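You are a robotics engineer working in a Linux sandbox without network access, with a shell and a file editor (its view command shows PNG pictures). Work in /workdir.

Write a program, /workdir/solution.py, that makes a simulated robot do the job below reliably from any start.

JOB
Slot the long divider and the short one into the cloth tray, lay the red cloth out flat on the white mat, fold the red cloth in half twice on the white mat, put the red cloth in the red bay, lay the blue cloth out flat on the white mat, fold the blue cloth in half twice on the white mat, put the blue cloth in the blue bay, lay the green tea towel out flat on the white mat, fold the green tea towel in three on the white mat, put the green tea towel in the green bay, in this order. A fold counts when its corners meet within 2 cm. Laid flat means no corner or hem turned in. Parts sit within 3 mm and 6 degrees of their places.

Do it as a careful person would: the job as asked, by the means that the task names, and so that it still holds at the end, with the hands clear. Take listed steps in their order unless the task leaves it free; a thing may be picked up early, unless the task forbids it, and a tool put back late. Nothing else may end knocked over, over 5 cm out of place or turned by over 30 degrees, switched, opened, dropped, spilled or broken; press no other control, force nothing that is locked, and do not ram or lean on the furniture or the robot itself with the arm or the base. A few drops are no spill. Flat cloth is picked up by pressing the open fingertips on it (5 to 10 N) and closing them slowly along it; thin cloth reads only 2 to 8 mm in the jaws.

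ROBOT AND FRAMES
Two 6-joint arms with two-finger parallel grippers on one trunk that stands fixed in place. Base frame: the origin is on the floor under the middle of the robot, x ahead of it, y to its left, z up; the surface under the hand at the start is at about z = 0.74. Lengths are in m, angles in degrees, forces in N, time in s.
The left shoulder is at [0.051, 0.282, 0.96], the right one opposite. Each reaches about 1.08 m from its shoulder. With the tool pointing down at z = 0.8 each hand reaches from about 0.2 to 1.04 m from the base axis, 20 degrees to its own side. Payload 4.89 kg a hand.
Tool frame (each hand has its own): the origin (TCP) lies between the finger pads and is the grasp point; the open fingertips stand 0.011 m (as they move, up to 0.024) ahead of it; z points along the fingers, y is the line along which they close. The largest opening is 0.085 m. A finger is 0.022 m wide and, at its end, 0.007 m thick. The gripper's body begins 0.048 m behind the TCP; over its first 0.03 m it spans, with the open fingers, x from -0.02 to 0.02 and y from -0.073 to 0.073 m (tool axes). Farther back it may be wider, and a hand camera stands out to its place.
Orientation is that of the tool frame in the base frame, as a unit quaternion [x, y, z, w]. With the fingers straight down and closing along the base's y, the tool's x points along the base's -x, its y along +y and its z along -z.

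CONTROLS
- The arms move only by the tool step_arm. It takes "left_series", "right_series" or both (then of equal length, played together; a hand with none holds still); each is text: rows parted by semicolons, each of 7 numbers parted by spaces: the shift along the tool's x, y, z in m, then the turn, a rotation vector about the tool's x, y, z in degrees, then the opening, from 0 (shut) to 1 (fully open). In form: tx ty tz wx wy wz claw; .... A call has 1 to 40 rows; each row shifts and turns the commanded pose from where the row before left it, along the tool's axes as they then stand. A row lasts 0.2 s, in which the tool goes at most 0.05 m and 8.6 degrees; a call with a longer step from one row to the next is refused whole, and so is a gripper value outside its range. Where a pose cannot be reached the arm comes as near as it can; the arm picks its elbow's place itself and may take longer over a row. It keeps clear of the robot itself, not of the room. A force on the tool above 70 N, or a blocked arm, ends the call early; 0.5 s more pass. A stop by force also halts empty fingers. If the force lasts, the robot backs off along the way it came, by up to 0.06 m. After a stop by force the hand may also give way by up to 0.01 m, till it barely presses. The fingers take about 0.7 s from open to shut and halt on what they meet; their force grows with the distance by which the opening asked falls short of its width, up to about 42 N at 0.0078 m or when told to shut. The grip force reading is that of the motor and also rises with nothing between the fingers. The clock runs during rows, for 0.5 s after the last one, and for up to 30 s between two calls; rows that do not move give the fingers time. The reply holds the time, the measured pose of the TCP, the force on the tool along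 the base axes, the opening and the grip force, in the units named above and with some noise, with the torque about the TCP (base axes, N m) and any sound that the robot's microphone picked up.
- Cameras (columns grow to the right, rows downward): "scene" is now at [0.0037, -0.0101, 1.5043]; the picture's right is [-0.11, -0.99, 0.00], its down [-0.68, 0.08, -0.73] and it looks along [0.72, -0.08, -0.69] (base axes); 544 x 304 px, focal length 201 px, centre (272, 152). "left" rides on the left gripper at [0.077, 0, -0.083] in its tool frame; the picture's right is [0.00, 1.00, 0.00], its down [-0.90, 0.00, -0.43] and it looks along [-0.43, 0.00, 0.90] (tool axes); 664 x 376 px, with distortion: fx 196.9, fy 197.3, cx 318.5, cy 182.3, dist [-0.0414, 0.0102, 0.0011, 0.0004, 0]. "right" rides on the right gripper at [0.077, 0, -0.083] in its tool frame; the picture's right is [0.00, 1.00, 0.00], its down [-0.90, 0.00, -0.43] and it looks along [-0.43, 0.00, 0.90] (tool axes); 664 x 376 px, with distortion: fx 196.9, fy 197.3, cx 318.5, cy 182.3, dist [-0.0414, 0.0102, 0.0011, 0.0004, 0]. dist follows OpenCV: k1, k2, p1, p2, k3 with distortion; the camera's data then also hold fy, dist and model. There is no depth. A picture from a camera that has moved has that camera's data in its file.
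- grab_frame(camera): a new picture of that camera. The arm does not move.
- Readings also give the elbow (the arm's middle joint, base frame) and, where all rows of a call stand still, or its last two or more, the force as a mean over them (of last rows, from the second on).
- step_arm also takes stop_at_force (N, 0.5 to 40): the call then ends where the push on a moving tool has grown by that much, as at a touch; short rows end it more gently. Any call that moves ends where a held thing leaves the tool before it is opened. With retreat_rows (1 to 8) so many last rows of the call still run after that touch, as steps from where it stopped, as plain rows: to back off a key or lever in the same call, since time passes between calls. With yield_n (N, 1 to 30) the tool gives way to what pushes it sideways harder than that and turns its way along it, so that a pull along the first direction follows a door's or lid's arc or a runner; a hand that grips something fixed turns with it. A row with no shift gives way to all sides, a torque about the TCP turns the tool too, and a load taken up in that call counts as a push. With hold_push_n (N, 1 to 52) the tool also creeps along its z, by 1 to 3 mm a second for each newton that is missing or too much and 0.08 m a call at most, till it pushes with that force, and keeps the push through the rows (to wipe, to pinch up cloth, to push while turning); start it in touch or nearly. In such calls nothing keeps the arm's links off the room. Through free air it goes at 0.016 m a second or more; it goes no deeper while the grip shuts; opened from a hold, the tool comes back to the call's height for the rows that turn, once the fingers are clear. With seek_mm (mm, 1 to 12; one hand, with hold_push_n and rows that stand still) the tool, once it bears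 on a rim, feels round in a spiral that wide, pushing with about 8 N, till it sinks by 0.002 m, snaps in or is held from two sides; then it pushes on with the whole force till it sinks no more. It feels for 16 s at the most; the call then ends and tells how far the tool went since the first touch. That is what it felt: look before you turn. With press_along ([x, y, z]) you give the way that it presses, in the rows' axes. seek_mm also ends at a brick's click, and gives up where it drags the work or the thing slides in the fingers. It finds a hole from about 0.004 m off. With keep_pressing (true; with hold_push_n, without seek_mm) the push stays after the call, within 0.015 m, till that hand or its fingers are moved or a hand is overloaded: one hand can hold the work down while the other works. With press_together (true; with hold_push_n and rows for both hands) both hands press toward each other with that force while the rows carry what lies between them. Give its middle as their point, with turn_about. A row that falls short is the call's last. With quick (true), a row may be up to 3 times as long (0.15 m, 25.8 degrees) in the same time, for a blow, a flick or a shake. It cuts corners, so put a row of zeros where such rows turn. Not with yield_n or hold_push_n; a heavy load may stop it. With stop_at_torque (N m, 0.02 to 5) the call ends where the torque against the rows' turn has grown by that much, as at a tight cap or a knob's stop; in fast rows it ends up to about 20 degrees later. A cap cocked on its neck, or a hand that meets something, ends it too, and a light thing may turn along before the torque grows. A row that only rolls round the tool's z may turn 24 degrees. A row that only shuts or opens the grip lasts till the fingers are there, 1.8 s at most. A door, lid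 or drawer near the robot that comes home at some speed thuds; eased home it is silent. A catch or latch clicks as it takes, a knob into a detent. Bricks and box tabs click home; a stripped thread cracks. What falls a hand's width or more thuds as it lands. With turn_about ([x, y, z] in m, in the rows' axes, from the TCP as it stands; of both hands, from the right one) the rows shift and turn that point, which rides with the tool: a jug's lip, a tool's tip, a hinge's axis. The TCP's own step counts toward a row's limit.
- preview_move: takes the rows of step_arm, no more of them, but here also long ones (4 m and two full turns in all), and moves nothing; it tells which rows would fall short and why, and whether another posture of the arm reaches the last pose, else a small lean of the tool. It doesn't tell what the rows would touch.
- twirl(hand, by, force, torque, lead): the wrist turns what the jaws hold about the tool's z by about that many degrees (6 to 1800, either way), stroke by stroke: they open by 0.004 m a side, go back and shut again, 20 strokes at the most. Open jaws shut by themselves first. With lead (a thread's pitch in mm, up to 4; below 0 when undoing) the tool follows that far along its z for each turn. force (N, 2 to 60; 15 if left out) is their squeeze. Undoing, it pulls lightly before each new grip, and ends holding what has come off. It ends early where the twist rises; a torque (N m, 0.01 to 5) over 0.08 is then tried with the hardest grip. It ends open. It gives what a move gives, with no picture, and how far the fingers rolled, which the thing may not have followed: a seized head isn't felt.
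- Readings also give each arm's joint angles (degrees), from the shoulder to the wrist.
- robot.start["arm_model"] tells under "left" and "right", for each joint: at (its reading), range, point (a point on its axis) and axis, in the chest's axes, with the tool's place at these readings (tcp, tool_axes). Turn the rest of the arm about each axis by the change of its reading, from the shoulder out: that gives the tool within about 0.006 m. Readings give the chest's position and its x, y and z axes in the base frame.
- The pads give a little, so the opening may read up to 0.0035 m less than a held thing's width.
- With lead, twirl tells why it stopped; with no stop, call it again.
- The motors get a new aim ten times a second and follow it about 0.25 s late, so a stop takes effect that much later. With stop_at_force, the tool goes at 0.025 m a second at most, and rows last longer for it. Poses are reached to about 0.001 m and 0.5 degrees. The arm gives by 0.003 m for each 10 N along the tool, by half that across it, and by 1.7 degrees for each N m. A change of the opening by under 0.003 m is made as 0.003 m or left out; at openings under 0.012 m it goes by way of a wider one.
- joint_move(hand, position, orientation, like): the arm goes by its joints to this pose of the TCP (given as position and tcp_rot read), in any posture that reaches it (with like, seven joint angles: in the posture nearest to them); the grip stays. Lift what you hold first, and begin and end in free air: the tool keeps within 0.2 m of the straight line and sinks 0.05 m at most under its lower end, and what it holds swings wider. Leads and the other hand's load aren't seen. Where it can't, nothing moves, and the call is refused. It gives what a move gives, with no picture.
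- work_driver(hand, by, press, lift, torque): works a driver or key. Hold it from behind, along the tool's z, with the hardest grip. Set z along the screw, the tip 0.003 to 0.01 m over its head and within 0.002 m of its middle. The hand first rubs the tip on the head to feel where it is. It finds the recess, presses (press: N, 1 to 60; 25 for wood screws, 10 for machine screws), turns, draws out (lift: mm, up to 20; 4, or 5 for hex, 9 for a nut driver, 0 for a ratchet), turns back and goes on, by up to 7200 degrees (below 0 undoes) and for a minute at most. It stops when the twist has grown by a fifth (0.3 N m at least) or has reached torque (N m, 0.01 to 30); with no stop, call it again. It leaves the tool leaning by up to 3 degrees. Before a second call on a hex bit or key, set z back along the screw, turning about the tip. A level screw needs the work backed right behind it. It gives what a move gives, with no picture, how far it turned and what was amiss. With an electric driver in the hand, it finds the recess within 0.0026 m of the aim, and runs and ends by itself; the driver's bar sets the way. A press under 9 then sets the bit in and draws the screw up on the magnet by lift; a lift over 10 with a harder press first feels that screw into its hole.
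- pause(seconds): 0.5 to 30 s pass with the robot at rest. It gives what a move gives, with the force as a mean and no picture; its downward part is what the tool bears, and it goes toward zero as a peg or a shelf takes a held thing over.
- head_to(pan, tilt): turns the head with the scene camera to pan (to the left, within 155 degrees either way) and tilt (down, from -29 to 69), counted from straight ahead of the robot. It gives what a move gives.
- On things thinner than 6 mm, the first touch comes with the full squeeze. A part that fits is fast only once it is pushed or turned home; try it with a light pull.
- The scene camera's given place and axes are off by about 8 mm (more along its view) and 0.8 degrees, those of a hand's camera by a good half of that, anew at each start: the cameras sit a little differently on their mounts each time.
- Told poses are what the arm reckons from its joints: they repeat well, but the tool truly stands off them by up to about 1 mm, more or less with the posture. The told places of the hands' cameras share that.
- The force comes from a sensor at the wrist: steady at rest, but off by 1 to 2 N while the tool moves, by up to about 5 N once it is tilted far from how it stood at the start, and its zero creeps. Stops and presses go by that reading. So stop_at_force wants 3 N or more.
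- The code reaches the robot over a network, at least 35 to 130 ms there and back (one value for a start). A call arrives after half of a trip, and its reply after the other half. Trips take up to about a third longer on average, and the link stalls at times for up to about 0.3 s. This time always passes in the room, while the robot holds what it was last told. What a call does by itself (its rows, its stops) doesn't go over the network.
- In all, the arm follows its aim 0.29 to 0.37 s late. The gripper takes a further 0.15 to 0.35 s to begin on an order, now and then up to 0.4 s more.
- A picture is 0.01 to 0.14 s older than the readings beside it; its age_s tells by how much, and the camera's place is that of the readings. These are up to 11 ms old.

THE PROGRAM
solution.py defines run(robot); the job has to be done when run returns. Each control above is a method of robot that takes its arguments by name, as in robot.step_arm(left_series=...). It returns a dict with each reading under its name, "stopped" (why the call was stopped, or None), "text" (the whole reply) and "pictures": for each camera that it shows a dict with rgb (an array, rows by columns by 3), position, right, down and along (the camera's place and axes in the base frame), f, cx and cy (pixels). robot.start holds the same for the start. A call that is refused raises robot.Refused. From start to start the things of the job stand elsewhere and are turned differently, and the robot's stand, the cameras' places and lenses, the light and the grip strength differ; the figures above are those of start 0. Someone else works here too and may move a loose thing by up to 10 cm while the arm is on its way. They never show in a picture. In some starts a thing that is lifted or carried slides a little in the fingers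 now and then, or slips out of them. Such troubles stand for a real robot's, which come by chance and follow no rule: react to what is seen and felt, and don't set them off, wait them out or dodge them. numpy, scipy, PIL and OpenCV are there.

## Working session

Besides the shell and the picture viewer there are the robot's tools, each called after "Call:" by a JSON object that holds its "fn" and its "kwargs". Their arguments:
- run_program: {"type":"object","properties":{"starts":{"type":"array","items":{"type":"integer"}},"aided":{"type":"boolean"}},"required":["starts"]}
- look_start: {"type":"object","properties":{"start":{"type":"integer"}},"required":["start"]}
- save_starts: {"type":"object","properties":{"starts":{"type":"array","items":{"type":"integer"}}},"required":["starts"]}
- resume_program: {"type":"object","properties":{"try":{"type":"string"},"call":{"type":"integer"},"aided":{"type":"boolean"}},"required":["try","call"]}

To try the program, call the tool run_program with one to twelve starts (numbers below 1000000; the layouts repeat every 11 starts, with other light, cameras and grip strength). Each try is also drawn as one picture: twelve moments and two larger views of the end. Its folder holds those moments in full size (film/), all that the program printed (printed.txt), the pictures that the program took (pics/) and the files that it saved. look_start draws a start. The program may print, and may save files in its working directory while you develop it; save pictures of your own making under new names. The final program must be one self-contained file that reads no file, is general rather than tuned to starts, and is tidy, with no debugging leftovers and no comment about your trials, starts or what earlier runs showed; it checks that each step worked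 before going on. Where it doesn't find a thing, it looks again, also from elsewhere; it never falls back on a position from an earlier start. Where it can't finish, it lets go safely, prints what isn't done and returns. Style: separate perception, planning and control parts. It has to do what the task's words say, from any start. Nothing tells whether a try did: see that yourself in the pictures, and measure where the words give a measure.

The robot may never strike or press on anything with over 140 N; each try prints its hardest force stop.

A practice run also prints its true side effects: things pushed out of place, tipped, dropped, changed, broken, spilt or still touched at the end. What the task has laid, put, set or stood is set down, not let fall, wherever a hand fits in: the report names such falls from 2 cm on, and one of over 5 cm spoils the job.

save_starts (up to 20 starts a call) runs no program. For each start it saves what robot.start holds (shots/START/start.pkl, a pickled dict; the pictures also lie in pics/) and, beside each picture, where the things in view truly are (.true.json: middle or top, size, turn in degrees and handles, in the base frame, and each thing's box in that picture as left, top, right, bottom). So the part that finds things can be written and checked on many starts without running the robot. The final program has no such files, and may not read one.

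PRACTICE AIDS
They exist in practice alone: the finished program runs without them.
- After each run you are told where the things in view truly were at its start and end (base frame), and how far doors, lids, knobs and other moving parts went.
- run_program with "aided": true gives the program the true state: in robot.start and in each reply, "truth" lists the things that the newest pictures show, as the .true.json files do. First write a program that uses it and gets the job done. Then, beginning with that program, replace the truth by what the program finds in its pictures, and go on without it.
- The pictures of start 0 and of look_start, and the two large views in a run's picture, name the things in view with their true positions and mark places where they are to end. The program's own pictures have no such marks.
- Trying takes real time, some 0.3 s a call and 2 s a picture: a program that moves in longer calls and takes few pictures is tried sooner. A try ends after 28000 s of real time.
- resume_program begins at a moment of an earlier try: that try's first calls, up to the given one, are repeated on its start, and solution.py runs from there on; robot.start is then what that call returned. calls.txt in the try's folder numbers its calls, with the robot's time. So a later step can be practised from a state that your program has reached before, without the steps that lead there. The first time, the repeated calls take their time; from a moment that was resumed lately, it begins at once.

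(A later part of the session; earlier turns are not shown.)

```bash
cd /workdir; cat dev/p2_cam.py dev/p2c_bench.py dev/p2d_parts.py
```

```text
# ======================================================================================
# Perception
# ======================================================================================

def white_balanced(rgb):
    """The picture scaled so that the whitest of its bright surfaces reads 200 in each channel."""
    coarse = cv2.blur(rgb, (7, 7))[::3, ::3].reshape(-1, 3).astype(float)
    bright = coarse[coarse.min(axis=1) >= 0.78 * np.percentile(coarse.min(axis=1), 97)]
    coolness = bright[:, 2] / (bright[:, 0] + 1)
    plain = coolness <= 1.2 * np.percentile(coolness, 25)
    white = np.median(bright[plain & (coolness >= np.percentile(coolness[plain], 80))], axis=0)
    return (rgb * (200 / np.maximum(white, 20))).astype(np.float32)


class Picture:
    """A picture with its camera model; mount corrects the told place of the camera in its own axes."""

    def __init__(self, data, mount=None):
        self.rgb = white_balanced(np.asarray(data["rgb"]))
        axes = np.array([data["right"], data["down"], data["along"]], float).T
        self.told = Pose(np.array(data["position"], float), Rotation.from_matrix(axes).as_matrix())
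        self.pose = self.told if mount is None else self.told @ mount
        self.focal = np.array([data["f"], data.get("fy", data["f"])], float)
        self.centre = np.array([data["cx"], data["cy"]], float)
        self.dist = np.array(data.get("dist", [0.0] * 5), float)

    def _distort(self, q):
        k1, k2, p1, p2, k3 = self.dist
        x, y = q[..., 0], q[..., 1]
        r2 = np.minimum(x * x + y * y, 5.0)
        gain = 1 + r2 * (k1 + r2 * (k2 + r2 * k3))
        return np.stack([x * gain + 2 * p1 * x * y + p2 * (r2 + 2 * x * x),
                         y * gain + p1 * (r2 + 2 * y * y) + 2 * p2 * x * y], -1)

    def project(self, points, pose=None):
        pose = pose or self.pose
        local = (np.asarray(points, float) - pose.p) @ pose.R
        return self._distort(local[..., :2] / np.maximum(local[..., 2:], 1e-4)) * self.focal + self.centre

    def rays(self, pixels):
        seen = (np.asarray(pixels, float) - self.centre) / self.focal
        q = seen.copy()
        for _ in range(12):
            q += seen - self._distort(q)
        return unit(np.concatenate([q, np.ones_like(q[..., :1])], -1)) @ self.pose.R.T

    def on_plane(self, pixels, z):
        rays = self.rays(pixels)
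        return self.pose.p + rays * ((z - self.pose.p[2]) / np.minimum(rays[..., 2:], -1e-3))

    def sample(self, image, points, outside=0.0):
        """The values of an image of this picture's size where these points (rows by columns by 3) show."""
        px = self.project(points).astype(np.float32)
        return cv2.remap(image.astype(np.float32), px[..., 0], px[..., 1], cv2.INTER_LINEAR,
                         borderMode=cv2.BORDER_CONSTANT, borderValue=(outside,) * 4)


class Grid:
    """A square raster on a level plane; rows run along x and columns along y."""

    def __init__(self, centre, half, cell):
        self.cell = cell
        self.count = int(round(2 * half / cell))
        self.origin = np.asarray(centre[:2], float) - half

    def points(self, z):
        x, y = np.meshgrid(np.arange(self.count), np.arange(self.count), indexing="ij")
        return np.stack([self.origin[0] + x * self.cell, self.origin[1] + y * self.cell, np.full(x.shape, z)], -1)

    def to_world(self, pixels):
        return self.origin + np.asarray(pixels, float)[..., ::-1] * self.cell

    def to_pixels(self, xy):
        return ((np.asarray(xy, float)[..., :2] - self.origin) / self.cell)[..., ::-1]

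    def pick(self, image, xy):
        px = np.clip(np.round(self.to_pixels(xy)).astype(int), 0, self.count - 1)
        return image[px[..., 1], px[..., 0]]


def colour_score(rgb, colour):
    """How strongly each pixel of a white-balanced picture shows red, green or blue; above 1 it counts as that colour."""
    r, g, b = np.moveaxis(cv2.GaussianBlur(rgb, (0, 0), 0.7), -1, 0)
    if colour == "red":
        return (r - np.maximum(g, b) - 1.5 * np.maximum(g - b - 0.06 * r, 0)) / (8 + 0.24 * np.minimum(r, 95))
    if colour == "green":
        return (g - np.maximum(r, 0.5 * (r + b)) - 2 * np.maximum(b - g, 0)) / (4 + 0.14 * np.minimum(g, 70))
    return (b - 0.5 * (r + g) - 2 * np.maximum(g - b, 0)) / (6 + 0.15 * np.minimum(b, 90))


# --- Bench ---------------------------------------------------------------------------

TABLE_Z, MAT_THICKNESS, MAT_SIZE = 0.74, 0.002, (0.29, 0.38)
WALL_FROM_MAT = 0.56        # the side wall stands this far to the right of the mat's middle


@dataclass
class Bench:
    """Where the fixed things of the job lie."""
    mat: np.ndarray
    yaw: float
    mat_size: np.ndarray
    mat_z: float
    edge_x: float

    def local(self, xy):
        """Places as ahead of and to the left of the mat's middle."""
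        return (np.asarray(xy, float)[..., :2] - self.mat) @ turn(UP, self.yaw)[:2, :2]

    def on_mat(self, xy, margin=0.0):
        return (abs(self.local(xy)) < self.mat_size / 2 + margin).all(axis=-1)

    def height_at(self, xy):
        return self.mat_z - (0.0 if self.on_mat(xy, 0.02) else MAT_THICKNESS)

    def corners(self):
        """The mat's corners, anticlockwise."""
        return self.mat + (self.mat_size / 2 * [[1, 1], [-1, 1], [-1, -1], [1, -1]]) @ turn(UP, self.yaw)[:2, :2].T


def whiteness(picture):
    """From 0 to 1, how far a pixel is the mat's white rather than the table's buff or anything dark."""
    r, _, b = np.moveaxis(cv2.GaussianBlur(picture.rgb, (0, 0), 1.5), -1, 0)
    bright, coolness = np.clip((np.minimum(r, b) - 110) / 40, 0, 1), b / (r + 1)
    buff = np.percentile(coolness[bright > 0.5], 20)
    return np.clip((coolness / buff - 1.03) / 0.06, 0, 1) * bright


def find_mat(pictures):
    """The bench as far as pictures from high above tell it, or None if they show no mat."""
    grid, best = Grid((0.75, 0.0), 0.9, 0.005), (0.0, None, None)
    points = grid.points(TABLE_Z)
    weights = [(p.sample(unhidden(p), points) > 0.99) / np.linalg.norm(points - p.pose.p, axis=2) ** 4 for p in pictures]
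    seen = (sum(weights) > 0).astype(np.float32)
    white = (sum(w * p.sample(whiteness(p), points) for w, p in zip(weights, pictures)) / (sum(weights) + 1e-9))
    cells = Grid((0.0025, 0.0025), 0.3025, grid.cell).points(0.0)

    def mean_over(shape):
        kernel = (shape / shape.sum()).astype(np.float32)
        return cv2.filter2D(white.astype(np.float32), -1, kernel) / np.maximum(cv2.filter2D(seen, -1, kernel), 0.6)

    for yaw in np.arange(-20, 21, 2.0):
        shape = Bench(np.zeros(2), yaw, np.array(MAT_SIZE), TABLE_Z, 0.0)
        inner = shape.on_mat(cells)
        score = mean_over(inner) - 0.8 * mean_over(shape.on_mat(cells, 0.03) & ~inner)
        if score.max() > best[0]:
            best = (score.max(), grid.to_world(cv2.minMaxLoc(score)[3]), yaw)
    score, mat, yaw = best
    return Bench(mat, yaw, np.array(MAT_SIZE), TABLE_Z + MAT_THICKNESS, mat[0] - 0.168) if score > 0.4 else None


def peak_near(profile, index):
    """The place of a peak between the samples of a profile."""
    a, b, c = profile[index - 1:index + 2]
    return index + float(np.clip(0.5 * (a - c) / min(a - 2 * b + c, -1e-9), -1, 1))


def mat_edge_pixels(picture, bench, search):
    """(pixel, number of the side) for places where this picture shows the mat's edge, within search of where it is due."""
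    found, corners = [], bench.corners()
    free = unhidden(picture)
    across = np.arange(-search - 0.008, search + 0.008, 0.0005)
    for k in range(4):
        a, b = corners[k], corners[(k + 1) % 4]
        along, out = unit(b - a), -left_of(unit(b - a))
        for run in np.arange(0.02, length(b - a) - 0.019, 0.015):
            xy = a + (run + np.linspace(-0.007, 0.007, 9))[:, None, None] * along + across[None, :, None] * out
            points = np.dstack([xy, np.full(xy.shape[:2], bench.mat_z)])
            if length(points[4, 0] - picture.pose.p) > 0.55:
                continue
            strip = picture.sample(picture.rgb, points).mean(axis=0)
            seen = picture.sample(free, points).min(axis=0) > 0.99
            fall = -ndimage.gaussian_filter1d(np.log(strip[:, 2] + 1), 3.0, order=1)
            inner, outer = np.roll(strip, 13, axis=0), np.roll(strip, -13, axis=0)
            cooling = inner[:, 2] / (inner[:, 0] + 1) - outer[:, 2] / (outer[:, 0] + 1)
            fits = ((cooling > 0.04) & (cooling < 0.25) & (outer.min(axis=1) > 0.62 * inner.min(axis=1))
                    & (inner.min(axis=1) > 110) & np.roll(seen, 13) & np.roll(seen, -13))
            fits[:15] = fits[-15:] = False
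            index = int(np.argmax(fall * fits))
            if fits[index] and fall[index] > 0.004 and fall[index] >= fall[index - 1:index + 2].max():
                place = a + run * along + np.interp(peak_near(fall, index), np.arange(len(across)), across) * out
                found.append((picture.project(at_height(place, bench.mat_z)), k))
    return found


def small_pose(numbers):
    return Pose(np.array(numbers[:3]), Rotation.from_rotvec(numbers[3:6], degrees=True).as_matrix())


def calibrate(views, bench):
    """Fits the mounts of the hands' cameras and the mat's place to pictures of its edges.

    views holds a list of pictures for each hand. Returns the mounts, the bench and the mean misfit of the edges.
    """
    def unpack(x):
        mounts = {side: small_pose(x[6 * k:6 * k + 6]) for k, side in enumerate(SIDES)}
        return mounts, Bench(x[12:14], x[14], x[15:17], x[17], x[12] - 0.168)

    def misfits(x, sightings):
        mounts, bench = unpack(x)
        corners = bench.corners()
        outward = np.array([-left_of(unit(corners[(k + 1) % 4] - corners[k])) for k in range(4)])
        misses = []
        for side, told, rays, edge in sightings:
            pose = told @ mounts[side]
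            rays = rays @ pose.R.T
            facing = ((pose.p[:2] - corners[edge]) * outward[edge]).sum(axis=1) > 0
            hits = pose.p + rays * ((bench.mat_z - 0.6 * MAT_THICKNESS * facing - pose.p[2]) / rays[:, 2])[:, None]
            misses.append(((hits[:, :2] - corners[edge]) * outward[edge]).sum(axis=1))
        return np.concatenate(misses)

    x = start = np.r_[np.zeros(12), bench.mat, bench.yaw, bench.mat_size, bench.mat_z]
    spread = np.r_[([0.006] * 3 + [0.6] * 3) * 2, 0.03, 0.03, 3, 0.003, 0.003, 0.0003]
    for search in (0.035, 0.008, 0.004):
        mounts, bench = unpack(x)
        sightings = []
        for side, picture in ((side, picture) for side in views for picture in views[side]):
            picture.pose = picture.told @ mounts[side]
            found = mat_edge_pixels(picture, bench, search)
            if found:
                pixels, edge = (np.array(column) for column in zip(*found))
                sightings.append((side, picture.told, picture.rays(pixels) @ picture.pose.R, edge))
        if sum(len(sighting[3]) for sighting in sightings) < 120:
            return mounts, bench, np.inf
        x = optimize.least_squares(lambda x: np.r_[misfits(x, sightings) / (search / 6), (x - start) / spread], x,
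                                   x_scale=spread, loss="soft_l1").x
    return *unpack(x), float(np.median(abs(misfits(x, sightings))))



# --- Tray and dividers ---------------------------------------------------------------

PLATE_HEIGHT, PLATE_THICKNESS = 0.05, 0.003
TRAY_FLOOR, TRAY_RIM, STAND_FLOOR = 0.004, 0.035, 0.006     # heights over the table
TRAY_HALF = 0.16            # from the tray's middle to its walls
LABEL_SIZE = (0.040, 0.110)
BAYS = {"red": (-0.0775, 0.08), "blue": (-0.0775, -0.08), "green": (0.0815, 0.0)}   # a label lies in each bay's middle


@dataclass
class Panel:
    """A flat rectangle of a thing, by its corners in the thing's own frame; its colour may also be "dark"."""
    corners: np.ndarray
    colour: str
    thickness: float = 0.0

    def points(self, along, across):
        """A raster on the panel; along and across run from -1 to 1 between its edges."""
        a, b, _, d = self.corners
        return (b + d) / 2 + np.reshape(along, (1, -1, 1)) * (a - b) / 2 + np.reshape(across, (-1, 1, 1)) * (a - d) / 2


@dataclass
class Divider:
    """A plate whose x runs along it and whose z is up; seat is its place in the frame of the tray's floor."""
    name: str
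    length: float
    seat: Pose

    @property
    def panel(self):
        signs = np.array([[1, 0, 1], [-1, 0, 1], [-1, 0, -1], [1, 0, -1]])
        return Panel(signs * [self.length / 2, 0, PLATE_HEIGHT / 2], "dark", PLATE_THICKNESS)


DIVIDERS = (Divider("long divider", 0.314, Pose(np.array([0.004, 0, 0.025]), turn(UP, 90))),
            Divider("short divider", 0.158, Pose(np.array([-0.0773, 0, 0.025]), np.eye(3))))


def label(colour):
    signs = np.array([[1, 1, 0], [-1, 1, 0], [-1, -1, 0], [1, -1, 0]])
    return Panel(at_height(BAYS[colour], 0) + signs * at_height(LABEL_SIZE, 0) / 2, colour)


def clear_of_fingers(picture):
    """The part of a hand's picture that its own open fingers leave free, whatever it shows."""
    rows, columns = np.indices(picture.rgb.shape[:2])
    aside, down = abs(columns - picture.centre[0]) / picture.focal[0], (rows - picture.centre[1]) / picture.focal[1]
    return (down < 0.08) | ((down < 0.58) & ((aside < 0.18 + 0.5 * down) | (aside > 0.5 + 1.2 * down)))


def shade(picture):
    """How far each pixel is from black; a tint counts as brightness."""
    rgb = cv2.GaussianBlur(picture.rgb, (0, 0), 0.6)
    return np.where(clear_of_fingers(picture), 2.5 * rgb.max(axis=2) - 1.5 * rgb.min(axis=2) + 4, np.nan)


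def likeness(picture, panel, pose):
    """An image that is near 1 where the picture shows the panel's colour, less elsewhere and nan where it is hidden."""
    if panel.colour != "dark":
        return np.where(clear_of_fingers(picture), np.clip(colour_score(picture.rgb, panel.colour) / 3.5, 0, 1), np.nan)
    levels = shade(picture)
    face = picture.sample(levels, pose @ panel.points(np.linspace(-0.8, 0.8, 25), np.linspace(-0.7, 0.7, 7)), np.nan)
    return 1.5 - 0.5 * levels / (np.nanpercentile(face, 40) if np.isfinite(face).any() else np.nan)


def sight_edge(picture, image, a, b, centre, search):
    """Rays to where the image falls off going outward over the edge from a to b, and how many places were in view."""
    along = unit(b - a)
    spots = a + np.arange(0.007, length(b - a) - 0.006, 0.006)[:, None] * along
    outward = unit(np.cross(along, spots - picture.pose.p))
    outward *= np.sign(outward[0] @ (a - centre))
    step = length(centre - picture.pose.p) / picture.focal[0] / 3
    count = int(search / step) + 10
    points = spots[:, None] + outward[:, None] * (np.arange(-count, count + 1) * step)[None, :, None]
    profiles = np.mean([picture.sample(image, points + shift * along, np.nan) for shift in (-0.002, 0, 0.002)], axis=0)
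    falls = -ndimage.gaussian_filter1d(profiles, 2.0, axis=1, order=1)
    found, shown = [], np.isfinite(profiles[:, count - 7:count + 8]).all(axis=1)
    for k in np.flatnonzero(shown):
        profile, fall = profiles[k], np.nan_to_num(falls[k])
        inside, outside = np.fmax(np.roll(profile, 6), np.roll(profile, 9)), np.roll(profile, -6)
        fits = (inside > 0.55) & (inside - outside > 0.14) & (fall > np.maximum(np.roll(fall, 1), 0)) & (fall >= np.roll(fall, -1))
        fits[:9] = fits[-9:] = False
        if fits.any():
            index = int(np.argmax(fits * fall / (1 + (np.arange(len(fall)) / count - 1) ** 2)))
            found.append(unit(spots[k] + outward[k] * (peak_near(fall, index) - count) * step - picture.pose.p))
    return np.array(found), int(shown.sum())


def fit_pose(pictures, panels, pose, spread, searches=(0.012, 0.006, 0.003, 0.002)):
    """Moves a thing's pose until its panels' edges meet those in the pictures.

    spread tells how far it may shift along and turn about its own axes. Returns the pose and, for each edge,
    the share of its places in view that agree, which is nan where no picture shows it.
    """
    edges = [(panel, k) for panel in panels for k in range(4)]
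    spread, x = np.r_[spread, 0.0005], np.zeros(7)       # the last number is how far blur swells the panels

    def moved(x):
        return pose @ small_pose(x * spread)

    def placed(edge, x):
        panel, k = edges[edge]
        corners = moved(x) @ panel.corners
        return corners[k], corners[(k + 1) % 4], corners.mean(axis=0), panel

    def misses(sighting, x):
        edge, eye, rays = sighting
        a, b, centre, panel = placed(edge, x)
        outward = unit(np.cross(b - a, rays))
        outward *= np.sign(outward[0] @ (a - centre))
        return outward @ (a - eye) + x[6] * spread[6] + panel.thickness / 2 * abs(outward @ unit(np.cross(b - a, centre - a)))

    for search in searches:
        sightings, shown = [], np.zeros(len(edges))
        for picture, (number, panel) in itertools.product(pictures, enumerate(panels)):
            image = likeness(picture, panel, moved(x))
            for edge in range(4 * number, 4 * number + 4):
                rays, count = sight_edge(picture, image, *placed(edge, x)[:3], search + panel.thickness / 2)
                shown[edge] += count
                sightings += [(edge, picture.pose.p, rays)] * (len(rays) > 0)
        if not sightings:
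            return pose, np.where(shown > 2, 0.0, np.nan)
        x = optimize.least_squares(lambda x: np.concatenate([misses(s, x) / (search / 4) for s in sightings] + [x]),
                                   x, loss="soft_l1", max_nfev=25).x
    agree = np.zeros(len(edges))
    for sighting in sightings:
        agree[sighting[0]] += (abs(misses(sighting, x)) < 0.9 * searches[-1]).sum()
    return moved(x), np.where(shown > 2, agree / np.maximum(shown, 1), np.nan)


def best_matches(layers, grid, shapes, yaws, count=1):
    """(place, yaw) of the best matches of a pattern on a grid; shapes gives its weights, a function of x and y, for each layer."""
    cells, found = Grid((0.0, 0.0), 60.5 * grid.cell, grid.cell).points(0.0)[..., :2] + grid.cell / 2, []
    for yaw in yaws:
        x, y = np.moveaxis(cells @ turn(UP, yaw)[:2, :2], -1, 0)
        score = sum(cv2.filter2D(layer.astype(np.float32), -1, shape(x, y).astype(np.float32), borderType=cv2.BORDER_CONSTANT)
                    for layer, shape in zip(layers, shapes))
        for _ in range(count):
            _, top, _, pixel = cv2.minMaxLoc(score)
            found.append((top, grid.to_world(pixel), yaw))
            cv2.circle(score, pixel, int(0.015 / grid.cell), -1.0, -1)
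    matches = []
    for _, place, yaw in sorted(found, key=lambda match: -match[0]):
        if all(length(place - other) > 0.015 or abs(wrap(yaw - was, 180)) > 12 for other, was in matches):
            matches.append((place, yaw))
    return matches[:count]


def evenly(mask):
    return mask / max(mask.sum(), 1)


def find_tray(pictures, near, colours):
    """The pose of the tray's floor from the labels of these colours, or None."""
    grid, z = Grid(near.p, 0.27, 0.003), TABLE_Z + TRAY_FLOOR
    layers = [np.clip(colour_map(pictures, colour, grid, z)[0], 0, 2) for colour in colours]

    def shape(middle):
        def weights(x, y):
            beyond = np.maximum(abs(x - middle[0]) - LABEL_SIZE[0] / 2, abs(y - middle[1]) - LABEL_SIZE[1] / 2)
            return evenly(beyond < 0) - evenly((beyond > 0) & (beyond < 0.015))
        return weights

    (place, yaw), = best_matches(layers, grid, [shape(BAYS[c]) for c in colours], bearing(near.R[:, 0]) + np.arange(-30, 31, 3))
    pose, agree = fit_pose(pictures, [label(c) for c in colours], Pose(at_height(place, z), turn(UP, yaw)),
                           [0.01, 0.01, 0.001, 0, 0, 3], (0.005, 0.003, 0.002))
    return Pose(at_height(pose.p, z), turn(UP, bearing(pose.R[:, 0]))) if (agree > 0.6).sum() > 1.5 * len(colours) else None


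def tray_is_at(picture, tray):
    """Whether the labels that a picture shows lie where this pose of the tray has them."""
    seen, agree = fit_pose([picture], [label(c) for c in BAYS], tray, [0.005, 0.005, 0, 0, 0, 2], (0.004, 0.002))
    return (agree > 0.6).sum() >= 4 and length(seen.p - tray.p) < 0.003 and seen.angle_to(tray) < 1.2


def divider_guesses(pictures, divider, near, half, lying):
    """Rough poses for a standing or a lying divider within half of a place."""
    grid, end = Grid(near, half + divider.length / 2, 0.003), divider.length / 2
    images = [np.clip((135 - shade(p)) / 55, 0, 1) for p in pictures]

    def dark_at(heights):
        samples = np.array([p.sample(image, grid.points(TABLE_Z + z), np.nan) for p, image in zip(pictures, images) for z in heights])
        return np.nansum(samples, axis=0) / (np.isfinite(samples).sum(axis=0) + 0.2 * len(heights))

    def band(x, y, along, across):
        return evenly((abs(x) >= along[0]) & (abs(x) < along[1]) & (abs(y) >= across[0]) & (abs(y) < across[1]))

    def plate(width):
        return lambda x, y: band(x, y, (0, end), (0, width)) - 0.6 * band(x, y, (end + 0.004, end + 0.022), (0, width))

    if lying:
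        layers = [dark_at((0.008,))] * 2
        shapes = [plate(0.02), lambda x, y: -0.8 * band(x, y, (0, end), (0.029, 0.045))]
    else:
        layers = [dark_at((0.024, 0.034, 0.044)), dark_at((0.062, 0.068))]
        shapes = [plate(0.003), lambda x, y: -0.7 * band(x, y, (0, end), (0, 0.003))]
    return [Pose(at_height(place, TABLE_Z + (0.008 if lying else 0.028)), turn(UP, yaw) @ turn([1, 0, 0], 90 * lying))
            for place, yaw in best_matches(layers, grid, shapes, np.arange(0, 180, 3), count=3)]


def find_divider(pictures, divider, near, half, lying):
    """The poses that fit a divider's edges, the best first, each with whether it is beyond doubt."""
    fits = []
    for guess in divider_guesses(pictures, divider, near, half, lying):
        spread = [0.01, 0.01, 0.01, 12, 3, 5] if lying else [0.01, 0.01, 0.003, 0, 0, 3]
        pose, agree = fit_pose(pictures, [divider.panel], guess, spread, (0.012, 0.006, 0.003, 0.0025))
        top, foot, ends = np.nan_to_num([agree[0], agree[2], np.fmin(agree[1], agree[3])])
        sure = ends > 0.25 and (min(top, foot) > 0.45 if lying else top > 0.6 and abs(pose.p[2] - guess.p[2]) < 0.009)
        fits.append((top + foot + np.nansum(agree[1::2]) + sure, pose, sure))
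    return [(pose, sure) for score, pose, sure in sorted(fits, key=lambda fit: -fit[0]) if score > 0.6]


def ribs_down(pictures, divider, pose):
    """A lying divider's pose, turned so that the ribs at its middle, if it has any, are at its foot."""
    def unevenness(across):
        points = pose @ divider.panel.points(np.linspace(-0.1, 0.1, 33), across)
        return np.nansum([np.nan_to_num(p.sample(shade(p), points, np.nan).std(axis=1)) for p in pictures])

    heights = np.linspace(0.35, 0.8, 6)
    return pose if unevenness(-heights) >= unevenness(heights) else pose @ Pose(np.zeros(3), turn([0, 1, 0], 180))


def top_edge_shows(picture, divider, pose):
    """Whether a picture from close by shows a divider's dark edge where this pose has it."""
    line = pose @ divider.panel.points(np.linspace(-0.9, 0.9, 40), [0.9])
    levels = np.array([picture.sample(shade(picture), line + k * pose.R[:, 1], np.nan)[0] for k in np.arange(-6, 7) / 1000]).min(axis=0)
    return (levels > 135).sum() <= 0.35 * np.isfinite(levels).sum()


def stands_at(pictures, divider, pose):
    """Whether all of a divider's face shows darker at this pose than the tray's floor round about."""
    ratios = []
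    for picture in pictures:
        face, beyond = (picture.sample(shade(picture), pose @ divider.panel.points(np.linspace(-0.8, 0.8, 30), across), np.nan)
                        for across in (np.linspace(-0.5, 0.6, 5), np.r_[-3:-1.6:4j, 1.6:3:4j]))
        if np.isfinite(face).mean() > 0.5:
            ratios.append(np.nanpercentile(face, 80) / np.nanpercentile(beyond, 70))
    return bool(ratios) and min(ratios) < 0.72
```

```bash
cd /workdir; cat dev/p4_ctl.py dev/p4b_mover.py dev/p6_job.py; cat dev/dbg.py dev/devlib.py dev/xv.py dev/xc.py; cat /tmp/t3.py
```

```text
# ======================================================================================
# Control
# ======================================================================================

ROW_SHIFT, ROW_TURN, ROW_TIME, MAX_ROWS = 0.048, 8.4, 0.2, 40
ARM_STIFFNESS = 3300.0      # N for each m that the tool is pressed down


class Hands:
    """The two arms: turns poses into rows, plays them and keeps the newest readings."""

    def __init__(self, robot):
        self.robot = robot
        self.state = dict(robot.start)
        self.claw = {s: min(1.0, self.opening(s) / MAX_OPENING) for s in SIDES}
        self.mount = {s: None for s in SIDES}

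    def pose(self, side):
        return Pose(np.array(self.state[side + "_position"], float),
                    Rotation.from_quat(self.state[side + "_tcp_rot"]).as_matrix())

    def poses(self):
        return {side: self.pose(side) for side in SIDES}

    def opening(self, side):
        return float(self.state[side + "_opening"])

    def force(self, side):
        return np.array(self.state[side + "_force"], float)

    def torque(self, side):
        return np.array(self.state[side + "_ft_torque"], float)

    def call(self, control, **arguments):
        try:
            reply = getattr(self.robot, control)(**arguments)
        except self.robot.Refused as refusal:
            raise Setback(f"the robot refused a move: {refusal}") from None
        self.state.update(reply)
        return reply

    def look(self, camera):
        return Picture(self.call("grab_frame", camera=camera)["pictures"][camera], self.mount.get(camera))

    def wait(self, seconds):
        self.call("pause", seconds=seconds)

    def play(self, tracks, **options):
        """Plays, for each hand, a list of (pose, claw) with one entry a row; returns why it stopped, or None."""
        rows = {}
        for side, track in tracks.items():
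            here, rows[side] = self.pose(side), []
            for pose, claw in track:
                step = here.inverse() @ pose
                spin = Rotation.from_matrix(step.R).as_rotvec(degrees=True)
                rows[side].append(" ".join(f"{v:.5f}" for v in (*step.p, *spin, np.clip(claw, 0, 1))))
                here = pose
        count = len(next(iter(rows.values())))
        for first in range(0, count, MAX_ROWS):
            series = {side + "_series": "; ".join(r[first:first + MAX_ROWS]) for side, r in rows.items()}
            reply = self.call("step_arm", **series, **options)
            for side, track in tracks.items():
                self.claw[side] = track[min(first + MAX_ROWS, count) - 1][1]
            if reply["stopped"]:
                return reply["stopped"]
        return None

    def move(self, *legs, **options):
        """Moves through legs; each is a dict of a pose and a claw ("left", "left_claw", ...), "speed" or "rows"."""
        sides = [s for s in SIDES if any(s in leg or s + "_claw" in leg for leg in legs)]
        here = {s: (self.pose(s), self.claw[s]) for s in sides}
        tracks = {s: [] for s in sides}
        stride = 2.9 if options.get("quick") else 1.0
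        for leg in legs:
            goal = {s: (leg.get(s, here[s][0]), leg.get(s + "_claw", here[s][1])) for s in sides}
            shift = min(ROW_SHIFT * stride, leg.get("speed", 1.0) * ROW_TIME)
            count = max(leg.get("rows", 1), *(int(np.ceil(max(
                length(goal[s][0].p - here[s][0].p) / shift,
                here[s][0].angle_to(goal[s][0]) / (ROW_TURN * stride)))) for s in sides))
            for s in sides:
                (a, claw_a), (b, claw_b) = here[s], goal[s]
                tracks[s] += [(a.towards(b, k / count), claw_a + (claw_b - claw_a) * k / count)
                              for k in range(1, count + 1)]
            here = goal
        return self.play(tracks, **options)

    def nudge(self, steps, **options):
        """Plays, for each hand, rows of (shift in the base frame, claw), counted from the commanded pose."""
        tracks = {}
        for side, rows in steps.items():
            shifts = np.cumsum([shift for shift, _ in rows], axis=0)
            tracks[side] = [(self.pose(side).shifted(shift), claw) for shift, (_, claw) in zip(shifts, rows)]
        return self.play(tracks, **options)


class Mover:
    """Planned motion of the hands through free air."""

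    def __init__(self, hands, reach):
        self.hands, self.reach = hands, reach

    def legs(self, goal, start=None, **extra):
        points = self.reach.route(start or self.hands.poses(), goal)
        if points is None:
            raise Setback("there is no free way for the hands")
        return [dict(point, **extra) for point in points]

    def go(self, goal, settle=False, **extra):
        stopped = self.hands.move(*self.legs(goal, **extra), *[dict(rows=2)] * settle)
        if stopped:
            raise Setback(f"a move was cut short: {stopped}")

    def rest_pose(self, side):
        y = 0.36 if side == "left" else max(-0.36, self.reach.wall_y + 0.22)
        return Pose(np.array([0.48, y, 1.02]), tool_down(0))

    def rest(self, *sides):
        self.go({side: self.rest_pose(side) for side in sides})

    def look_at(self, side, target, bearings, **how):
        """A list with a picture of the target from this hand, or an empty one if it has no place to look from."""
        pose = self.reach.viewpoint(side, target, bearings, self.hands.pose(other_side(side)), **how)
        if pose is None:
            return []
        self.go({side: pose}, settle=True, **{side + "_claw": 1.0})
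        return [self.hands.look(side)]

    def touch(self, spots, claw, slack=0.0):
        """Brings the fingertips down on their spots, whose height may be off by slack; returns how hard each hand then presses."""
        hands, still = self.hands, np.zeros(3)
        above = {s: self.reach.lean(s, pose.backed(0.05).raised(0.04), 0.004) or pose.backed(0.05) for s, pose in spots.items()}
        if len(spots) == 1:
            self.rest(other_side(*spots))
        hands.move(*self.legs(above, **{s + "_claw": claw for s in spots}), {s: p.backed(0.05) for s, p in spots.items()},
                   dict({s: p.raised(0.012 + slack) for s, p in spots.items()}, speed=0.12), dict(rows=4))
        zero = {s: hands.force(s)[2] for s in spots}
        sink = {s: spots[s].p - hands.pose(s).p + (slack + 0.0001) * UP for s in spots}
        for _ in range(5 + int(2000 * slack)):
            hands.nudge({s: [(0.7 * sink[s], claw), (0.3 * sink[s], claw)] + [(still, claw)] * 3 for s in spots})
            push = {s: hands.force(s)[2] - zero[s] for s in spots}
            sink = {s: -0.001 * UP * (push[s] < 1.0) for s in spots}
            if min(push.values()) >= 1.0:
                break
        return push


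def mat_views(hands, mover, bench):
    """Pictures of the mat from several sides and heights, for each hand."""
    reach, views = mover.reach, {side: [] for side in SIDES}
    mover.rest("left")
    for side in SIDES[::-1]:
        base = reach.arms[side].base[:2]
        out = unit(bench.mat - base)
        radius = min(length(bench.mat - base) - 0.02, 0.82)
        for yaw, height, tilt, back, aside in ((-115, 0.30, 0, 0, 0), (-45, 0.13, 0, 0, -0.12), (-20, 0.15, 0, 0, 0.12),
                                               (20, 0.26, 28, 0.1, 0), (115, 0.2, 0, 0, 0)):
            place = at_height(base + (radius - back) * out + [0, aside], bench.mat_z + height)
            pose = reach.lean(side, Pose(place, tilted(reach.outward(side, place) + yaw, tilt * out)))
            if pose:
                mover.go({side: pose}, settle=True, **{side + "_claw": 1.0})
                views[side].append(hands.look(side))
        mover.rest(side)
    return views


def survey(hands, mover):
    """Finds the mat from high above, then calibrates the hands' cameras on it; returns the Bench."""
    for aside in (None, 0.0, -0.12, 0.12):
        if aside is not None:
            mover.go({side: Pose(np.array([0.55, aside + y, 1.1]), tool_down(0)) for side, y in zip(SIDES, (0.15, -0.2))})
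        bench = find_mat([hands.look(side) for side in SIDES])
        if bench is None:
            continue
        mover.reach.wall_y = bench.mat[1] - WALL_FROM_MAT
        mounts, bench, misfit = calibrate(mat_views(hands, mover, bench), bench)
        if misfit < 0.001:
            hands.mount = mounts
            mover.reach.wall_y = bench.mat[1] - WALL_FROM_MAT
            return bench
    raise Setback("the white mat was not found")


# ======================================================================================
# The job
# ======================================================================================

def run(robot):
    hands = Hands(robot)
    chest = np.array(robot.start["chest position"])
    mover = Mover(hands, Reach({side: ArmModel(robot.start["arm_model"][side], chest) for side in SIDES}))
    to_do = [f"slot in the {divider.name}" for divider in DIVIDERS]
    to_do += [f"lay out, fold and stow the {cloth.name}" for cloth in CLOTHS]
    try:
        bench = survey(hands, mover)
        tray = Tray(mover, bench)
        dividers, cloths = DividerHandler(hands, mover, bench, tray), ClothHandler(hands, mover, bench, tray)
        for divider in DIVIDERS:
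            dividers.slot(divider)
            to_do.pop(0)
        for cloth in CLOTHS:
            cloths.put_away(cloth)
            to_do.pop(0)
    except Setback as setback:
        print(f"Stopped because {setback}. Not done: {'; '.join(to_do)}.")
    try:
        mover.rest(*SIDES)
    except Setback as setback:
        print(f"The hands stay where they are because {setback}.")

# ---- development only ----
import time, pickle, traceback
np.set_printoptions(precision=3,suppress=True,linewidth=200)
_LOG=[None]; _N=[0]; _T0=time.time(); _H=[None]
def log(*a):
    if _LOG[0] is None: _LOG[0]=open('log.txt','w')
    print(*a,file=_LOG[0],flush=True)
_call0=Hands.call
_ARMS={}
def _gap(H):
    if not _ARMS: _ARMS.update({h:ArmModel(H.robot.start['arm_model'][h],np.array(H.robot.start['chest position'])) for h in SIDES})
    a,b=(_ARMS[h].posture(H.pose(h)) for h in SIDES); d=np.linalg.norm(a.balls[:,None]-b.balls[None],axis=2)-a.radii[:,None]-b.radii[None]
    return f"GAP {d.min():.3f} {tuple(int(i) for i in np.unravel_index(d.argmin(),d.shape))}" if d.min()<0.04 else ''
_EV=[None]
def ev(name_,**k):
    if _EV[0] is None: _EV[0]=open('events.pkl','wb')
    pickle.dump(dict(k,ev=name_,n=_N[0],poses={h:(p.p,p.R) for h,p in _H[0].poses().items()},open={h:_H[0].opening(h) for h in SIDES},truth=_H[0].state.get('truth')),_EV[0]); _EV[0].flush()
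def _call(self,control,**k):
    _H[0]=self
    t=time.time(); c=self.state['clock']; r=_call0(self,control,**k); _N[0]+=1
    s=self.state
    extra=[l for l in r['text'].split('\n') if not l.startswith(('clock','left_','right_','chest','head','left joints','right joints','taken','hardest','stops so'))]
    log(f"[{_N[0]}] {control} {k.get('camera','')} {time.time()-t:.0f}s t={s['clock']}",
        *[f"{h[0]}:{np.array(s[h+'_position'])} o={s[h+'_opening']} F={s[h+'_force']}" for h in SIDES if h+'_series' in k],' | '.join(extra)[:230],_gap(self))
    if control=='grab_frame':
        d=dict(r['pictures'][k['camera']]); rgb=d.pop('rgb')
        cv2.imwrite(f"g{_N[0]:04d}_{k['camera']}.png",rgb[...,::-1])
        m=self.mount.get(k['camera'])
        pickle.dump(dict(cam=d,truth=r.get('truth'),mount=None if m is None else (m.p,m.R),state={a:b for a,b in s.items() if a.startswith(SIDES)}),open(f"g{_N[0]:04d}_{k['camera']}.pkl",'wb'))
    return r
Hands.call=_call
def truth(name):
    for t in _H[0].state.get('truth') or []:
        if t['name'].startswith(name) and 'bay' not in t['name'].replace(name,'') and 'gun' not in t['name']: return t
def show(name,tag=''):
    t=truth(name); ev(tag,colour=name)
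    if t is None: return
    c=np.array(t['own_corners']); log('    *',tag,name,'open',t['lies_open'],c.tolist(),'sides',np.linalg.norm(c-np.roll(c,-1,0),axis=1),'top',t['top_z'])
    return c

import os
CL={c.colour:c for c in CLOTHS}
CUR=[CLOTHS[0]]; VAR={}; CAP=[1e9]
RNG=np.random.default_rng(int.from_bytes(os.urandom(4),'little'))
def pick(*a): return a[int(RNG.integers(len(a)))]
class TimeUp(Exception): pass
def around(cls,name,before=None,after=None):
    f=getattr(cls,name)
    def g(self,*a,**k):
        if before: before(self,*a,**k)
        r=f(self,*a,**k)
        if after: after(self,r,*a,**k)
        return r
    setattr(cls,name,g)
def resumed(robot,src,waiting=None):
    import glob
    H=Hands(robot); _H[0]=H; st=robot.start
    reach=Reach({h:ArmModel(st['arm_model'][h],np.array(st['chest position'])) for h in SIDES})
    for s in SIDES: H.mount[s]=Pose(*pickle.load(open(sorted(glob.glob(f'/workdir/runs/{src}/g*_{s}.pkl'))[-1],'rb'))['mount'])
    my=[-.08,-.13,-.18,-.08,-.03,-.08,-.28,-.08,-.03,-.38,-.08][int(src.split('start')[1])%11]
    reach.wall_y=my-0.56; bench=Bench(np.array([0.74,my]),0.0,np.array([0.29,0.38]),0.742,0.572); M=Mover(H,reach)
    W=ClothHandler(H,M,bench,Tray(M,bench))
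    if waiting: W.waiting=[CL[c] for c in waiting]
    return W
_SEEN=[None,None]
def picture(W,o,text,marks=(),lines=(),half=0.22):
    g=Grid(o.centre,half,0.001); pic=W.pictures[-1]; im=pic.sample(pic.rgb,g.points(0.745)); im=(255*(np.clip(im,0,255)/255)**0.75).astype(np.uint8)[...,::-1].copy()
    P=lambda q:tuple(int(v) for v in g.to_pixels(q)); t=truth(CUR[0].name)
    cv2.polylines(im,[g.to_pixels(o.points).astype(np.int32)],True,(0,255,255),1)
    if t:
        for q in t['own_corners']: cv2.circle(im,P(q),3,(0,255,0),-1)
    for q in marks: cv2.circle(im,P(q),9,(255,200,0),2)
    for a,b in lines: cv2.arrowedLine(im,P(a),P(b),(255,255,255),2,tipLength=0.15)
    text=f"{_N[0]} {t['lies_open'] if t else ''}/{CUR[0].openness(o):.2f} {text}"
    cv2.putText(im,text,(3,im.shape[0]-8),0,0.75,(0,0,0),4); cv2.putText(im,text,(3,im.shape[0]-8),0,0.75,(255,255,255),2)
    cv2.imwrite(f'd{_N[0]:04d}.png',im)
def mm(v): return np.round(np.asarray(v)*1000).astype(int).tolist()
def gaps():
    t=truth(CUR[0].name)
    if not t: return ''
    c=np.array(t['own_corners']); return f"true {mm(side_lengths(c))} z {mm(c[:,2]-0.742)} top {mm(t['top_z']-0.742)}"
def _found(W,o,cloth,layers=1):
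    _SEEN[:]=[W,o]; CUR[0]=cloth; t=truth(cloth.name); ev('view',colour=cloth.colour,area=cloth.openness(o),points=o.points[::3])
    log('  VIEW',cloth.colour,t and t['lies_open'],f'{cloth.openness(o):.2f}','at',mm(o.centre-W.bench.mat),'box',mm(side_lengths(long_side_first(o.box()))[:2]),round(wrap(long_bearing(o.box()),180)),gaps(),f'T{time.time()-_T0:.0f}')
    picture(W,o,'')
    if time.time()-_T0>CAP[0]: raise TimeUp
around(ClothHandler,'find',after=_found)
_tp=[0]
def _planned(S,step,o,others):
    W=_SEEN[0]; fl=find_flaws(o,S.cloth.size) if S.history[-1]>NEARLY_FLAT else []; ft=[(f.kind[0],round(bearing(f.outward)),mm(f.depth)) for f in fl]; dt=f'{time.process_time()-_tp[0]:.1f}s'
    if isinstance(step,Move):
        h=step.hold; sp=step.course.fall[-1].spin; dr=round(bearing(step.course.fall[-1].middle-step.course.fall[-2].middle)); flip=abs(wrap(bearing(h.outward)+sp-dr))>90
        pn={0.015:'',0.03:'top',0.028:'deep',0.026:''}[h.pinch.inset]; VAR.update(rel=pick('plain','unpinch'))
        text=f"{h.kind[0]}{pn} {h.promise:.2f} d{dr}{'F'*int(flip)} s{sp:.0f}"; picture(W,o,text,h.places)
        ev('plan',what='lift',kind=h.kind,places=h.places,pinch=pn,draw=dr,spin=sp,flip=flip,var=dict(VAR),flaws=ft,colour=S.cloth.colour)
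        log('  PLAN lift',text,'cost',round(step.cost,2),'span',mm(step.rig.span),'pitch',[round(length(yaw_and_tilt(p.R)[1])) for p in step.rig.spots.values()],VAR,'stale',S.stale,ft,dt)
    elif isinstance(step,Comb):
        a=step.spots[step.sweeper].p; picture(W,o,f'comb {step.press}',[step.spots[other_side(step.sweeper)].p],[(a,a+step.stroke)])
        ev('plan',what='comb',press=step.press,flaws=ft,dir=round(bearing(step.stroke)),colour=S.cloth.colour); log('  PLAN comb',step.press,round(bearing(step.stroke)),ft,dt)
    elif isinstance(step,Slide):
        what='overhang' if min(p.p[0] for p in step.poses[1:])<step.poses[-1].p[0]-0.03 else 'shift'
        picture(W,o,f'{what} {step.spin:.0f}',[step.poses[0].p]); ev('plan',what=what,flaws=ft,spin=step.spin,colour=S.cloth.colour); log('  PLAN',what,round(step.spin),ft,dt)
    else: picture(W,o,'FLAT'); ev('flat',colour=S.cloth.colour); log('  FLAT',S.cloth.colour,len(S.history),ft)
around(Spreading,'next_step',lambda *a:_tp.__setitem__(0,time.process_time()),_planned)
def _pinched(K,ok,move,pin=None):
    ev('pinch',ok=ok,kind=move.hold.kind); log('    pinch',move.hold.kind,{s[0]:round(K.hands.opening(s)*1000,1) for s in move.rig.spots},'' if ok else 'MISSED')
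around(ClothHands,'pinch',after=_pinched)
around(ClothHands,'stretch',after=lambda K,rig,move,widest:log('    stretch',mm([move.rig.span,rig.span,widest.span]),{s[0]:round(K.hands.opening(s)*1000,1) for s in SIDES}))
around(ClothHands,'follow',after=lambda K,r,path,speed:(r and K.holding(path[0])) or log('    LOST',{s[0]:round(K.hands.opening(s)*1000,1) for s in path[0]}))
def _course(tag):
    def f(K,move,pin=None):
        W,o=_SEEN; last=move.course.fall[-1]
        log('  PLAN',tag if not pin else 'part',move.hold.kind,list(move.rig.spots),'cost',round(move.cost,2),'pitch',[round(length(yaw_and_tilt(p.R)[1])) for p in move.rig.spots.values()],'end',last.middle,round(last.spin),mm(np.array(last.tilt)/1000))
        ev('plan',what=tag if not pin else 'part',colour=CUR[0].colour)
        if tag=='fold' or pin: picture(W,o,tag if not pin else 'part',list(move.hold.places)+[p.p for p in (pin or {}).values()],[(move.hold.middle,last.middle)])
    return f
around(ClothHands,'drape',_course('fold')); around(ClothHands,'carry',_course('stow'))
def _bay(W,o,cloth):
    ev('bay',colour=cloth.colour); b=W.tray.bay(cloth.colour); t=truth('cloth tray')
    if o: picture(W,o,'bay'); log('  BAY',cloth.colour,lies_in_bay(o,cloth,b),'at',mm(o.centre-b.p[:2]),'box',mm(side_lengths(long_side_first(o.box()))[:2]),round(wrap(long_bearing(o.box()),90)),f'area {o.area/np.prod(cloth.sizes[-1]):.2f}',gaps(),'tray err',t and mm(W.tray.pose.p[:2]-t['centre'][:2]))
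    else: log('  BAY none')
around(ClothHandler,'look_into_bay',after=_bay)
around(ClothHandler,'regroup',lambda W,s:log('  SETBACK',s))
around(ClothHandler,'put_away',after=lambda W,r,c:log('  DONE',c.colour,W.rounds,f'T{time.time()-_T0:.0f}'))
around(DividerHandler,'slot',after=lambda P,r,D:log('  DONE',D.name,truth(D.name) and (truth(D.name)['centre'],truth(D.name)['yaw']),f'T{time.time()-_T0:.0f}'))
DividerHandler.note=lambda self,tag,D,pose,*rest:tag in('setback','tray moved') and log('  DIV',tag,D.name,*rest)
_run0=run
def run(robot):
    try: _run0(robot)
    except Exception: log(traceback.format_exc())
    log('real',time.time()-_T0)

# variants under test
_rel0=ClothHands.release
def _release(self,move):
    H=self.hands; S=list(move.rig.spots)
    if VAR.get('rel')!='unpinch' or move.hold.kind!='hem': return _rel0(self,move)
    d=at_height(unit(move.course.fall[-1].middle-move.course.fall[-2].middle),0); P={s:H.pose(s).raised(-0.007) for s in S}
    H.move(P,dict(rows=1),{s+'_claw':0.12 for s in S},dict({s:P[s].shifted(0.02*d).raised(-0.002) for s in S},**{s+'_claw':0.6 for s in S},rows=4),dict(rows=1),{s:P[s].shifted(0.02*d).backed(0.06) for s in S})
ClothHands.release=_release
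_co0=Spreading.courses
def _courses(self,hold,outline):
    cs=_co0(self,hold,outline)
    if hold.kind=='hem' and self.chance.random()<0.4:
        cs+=list(self.planner.laying(Hold(hold.kind,hold.places,-hold.outward,hold.drop,hold.pinch),outline.centre,self.planner.place_for(self.cloth),{0:0.2}))
    return cs
Spreading.courses=_courses
Spreading.comb_press=lambda self,flaw:pick(-3.0,1.5)
CAP[0]=3600
exec(open('/workdir/dev/load.py').read())
for i in (0,7,8,10,4,2,3,5,9):
    T=truths(i); r=reach_of(i); my=T['white mat']['top'][1]; pl=DividerPlanner(r,Bench(np.array([0.74,my]),0.0,np.array([0.29,0.38]),0.742,0.572))
    for D in DIVIDERS:
        t=T[D.name]; pose=Pose(np.array(t['centre']),turn(UP,t['yaw']))
        try:
            g,ps=pl.pick(D,pose,t['centre'][2]>0.768); print(i,D.name,t['centre'],t['yaw'],g.side,g.bite,'lean',round(np.degrees(np.arccos(-g.tool.R[2,2]))),'tip',round(ps[0].angle_to(pose)),'free',round(ps[1].angle_to(pose)),(ps[1].p-pose.p))
        except Setback as e: print(i,D.name,t['centre'],t['yaw'],e)
```

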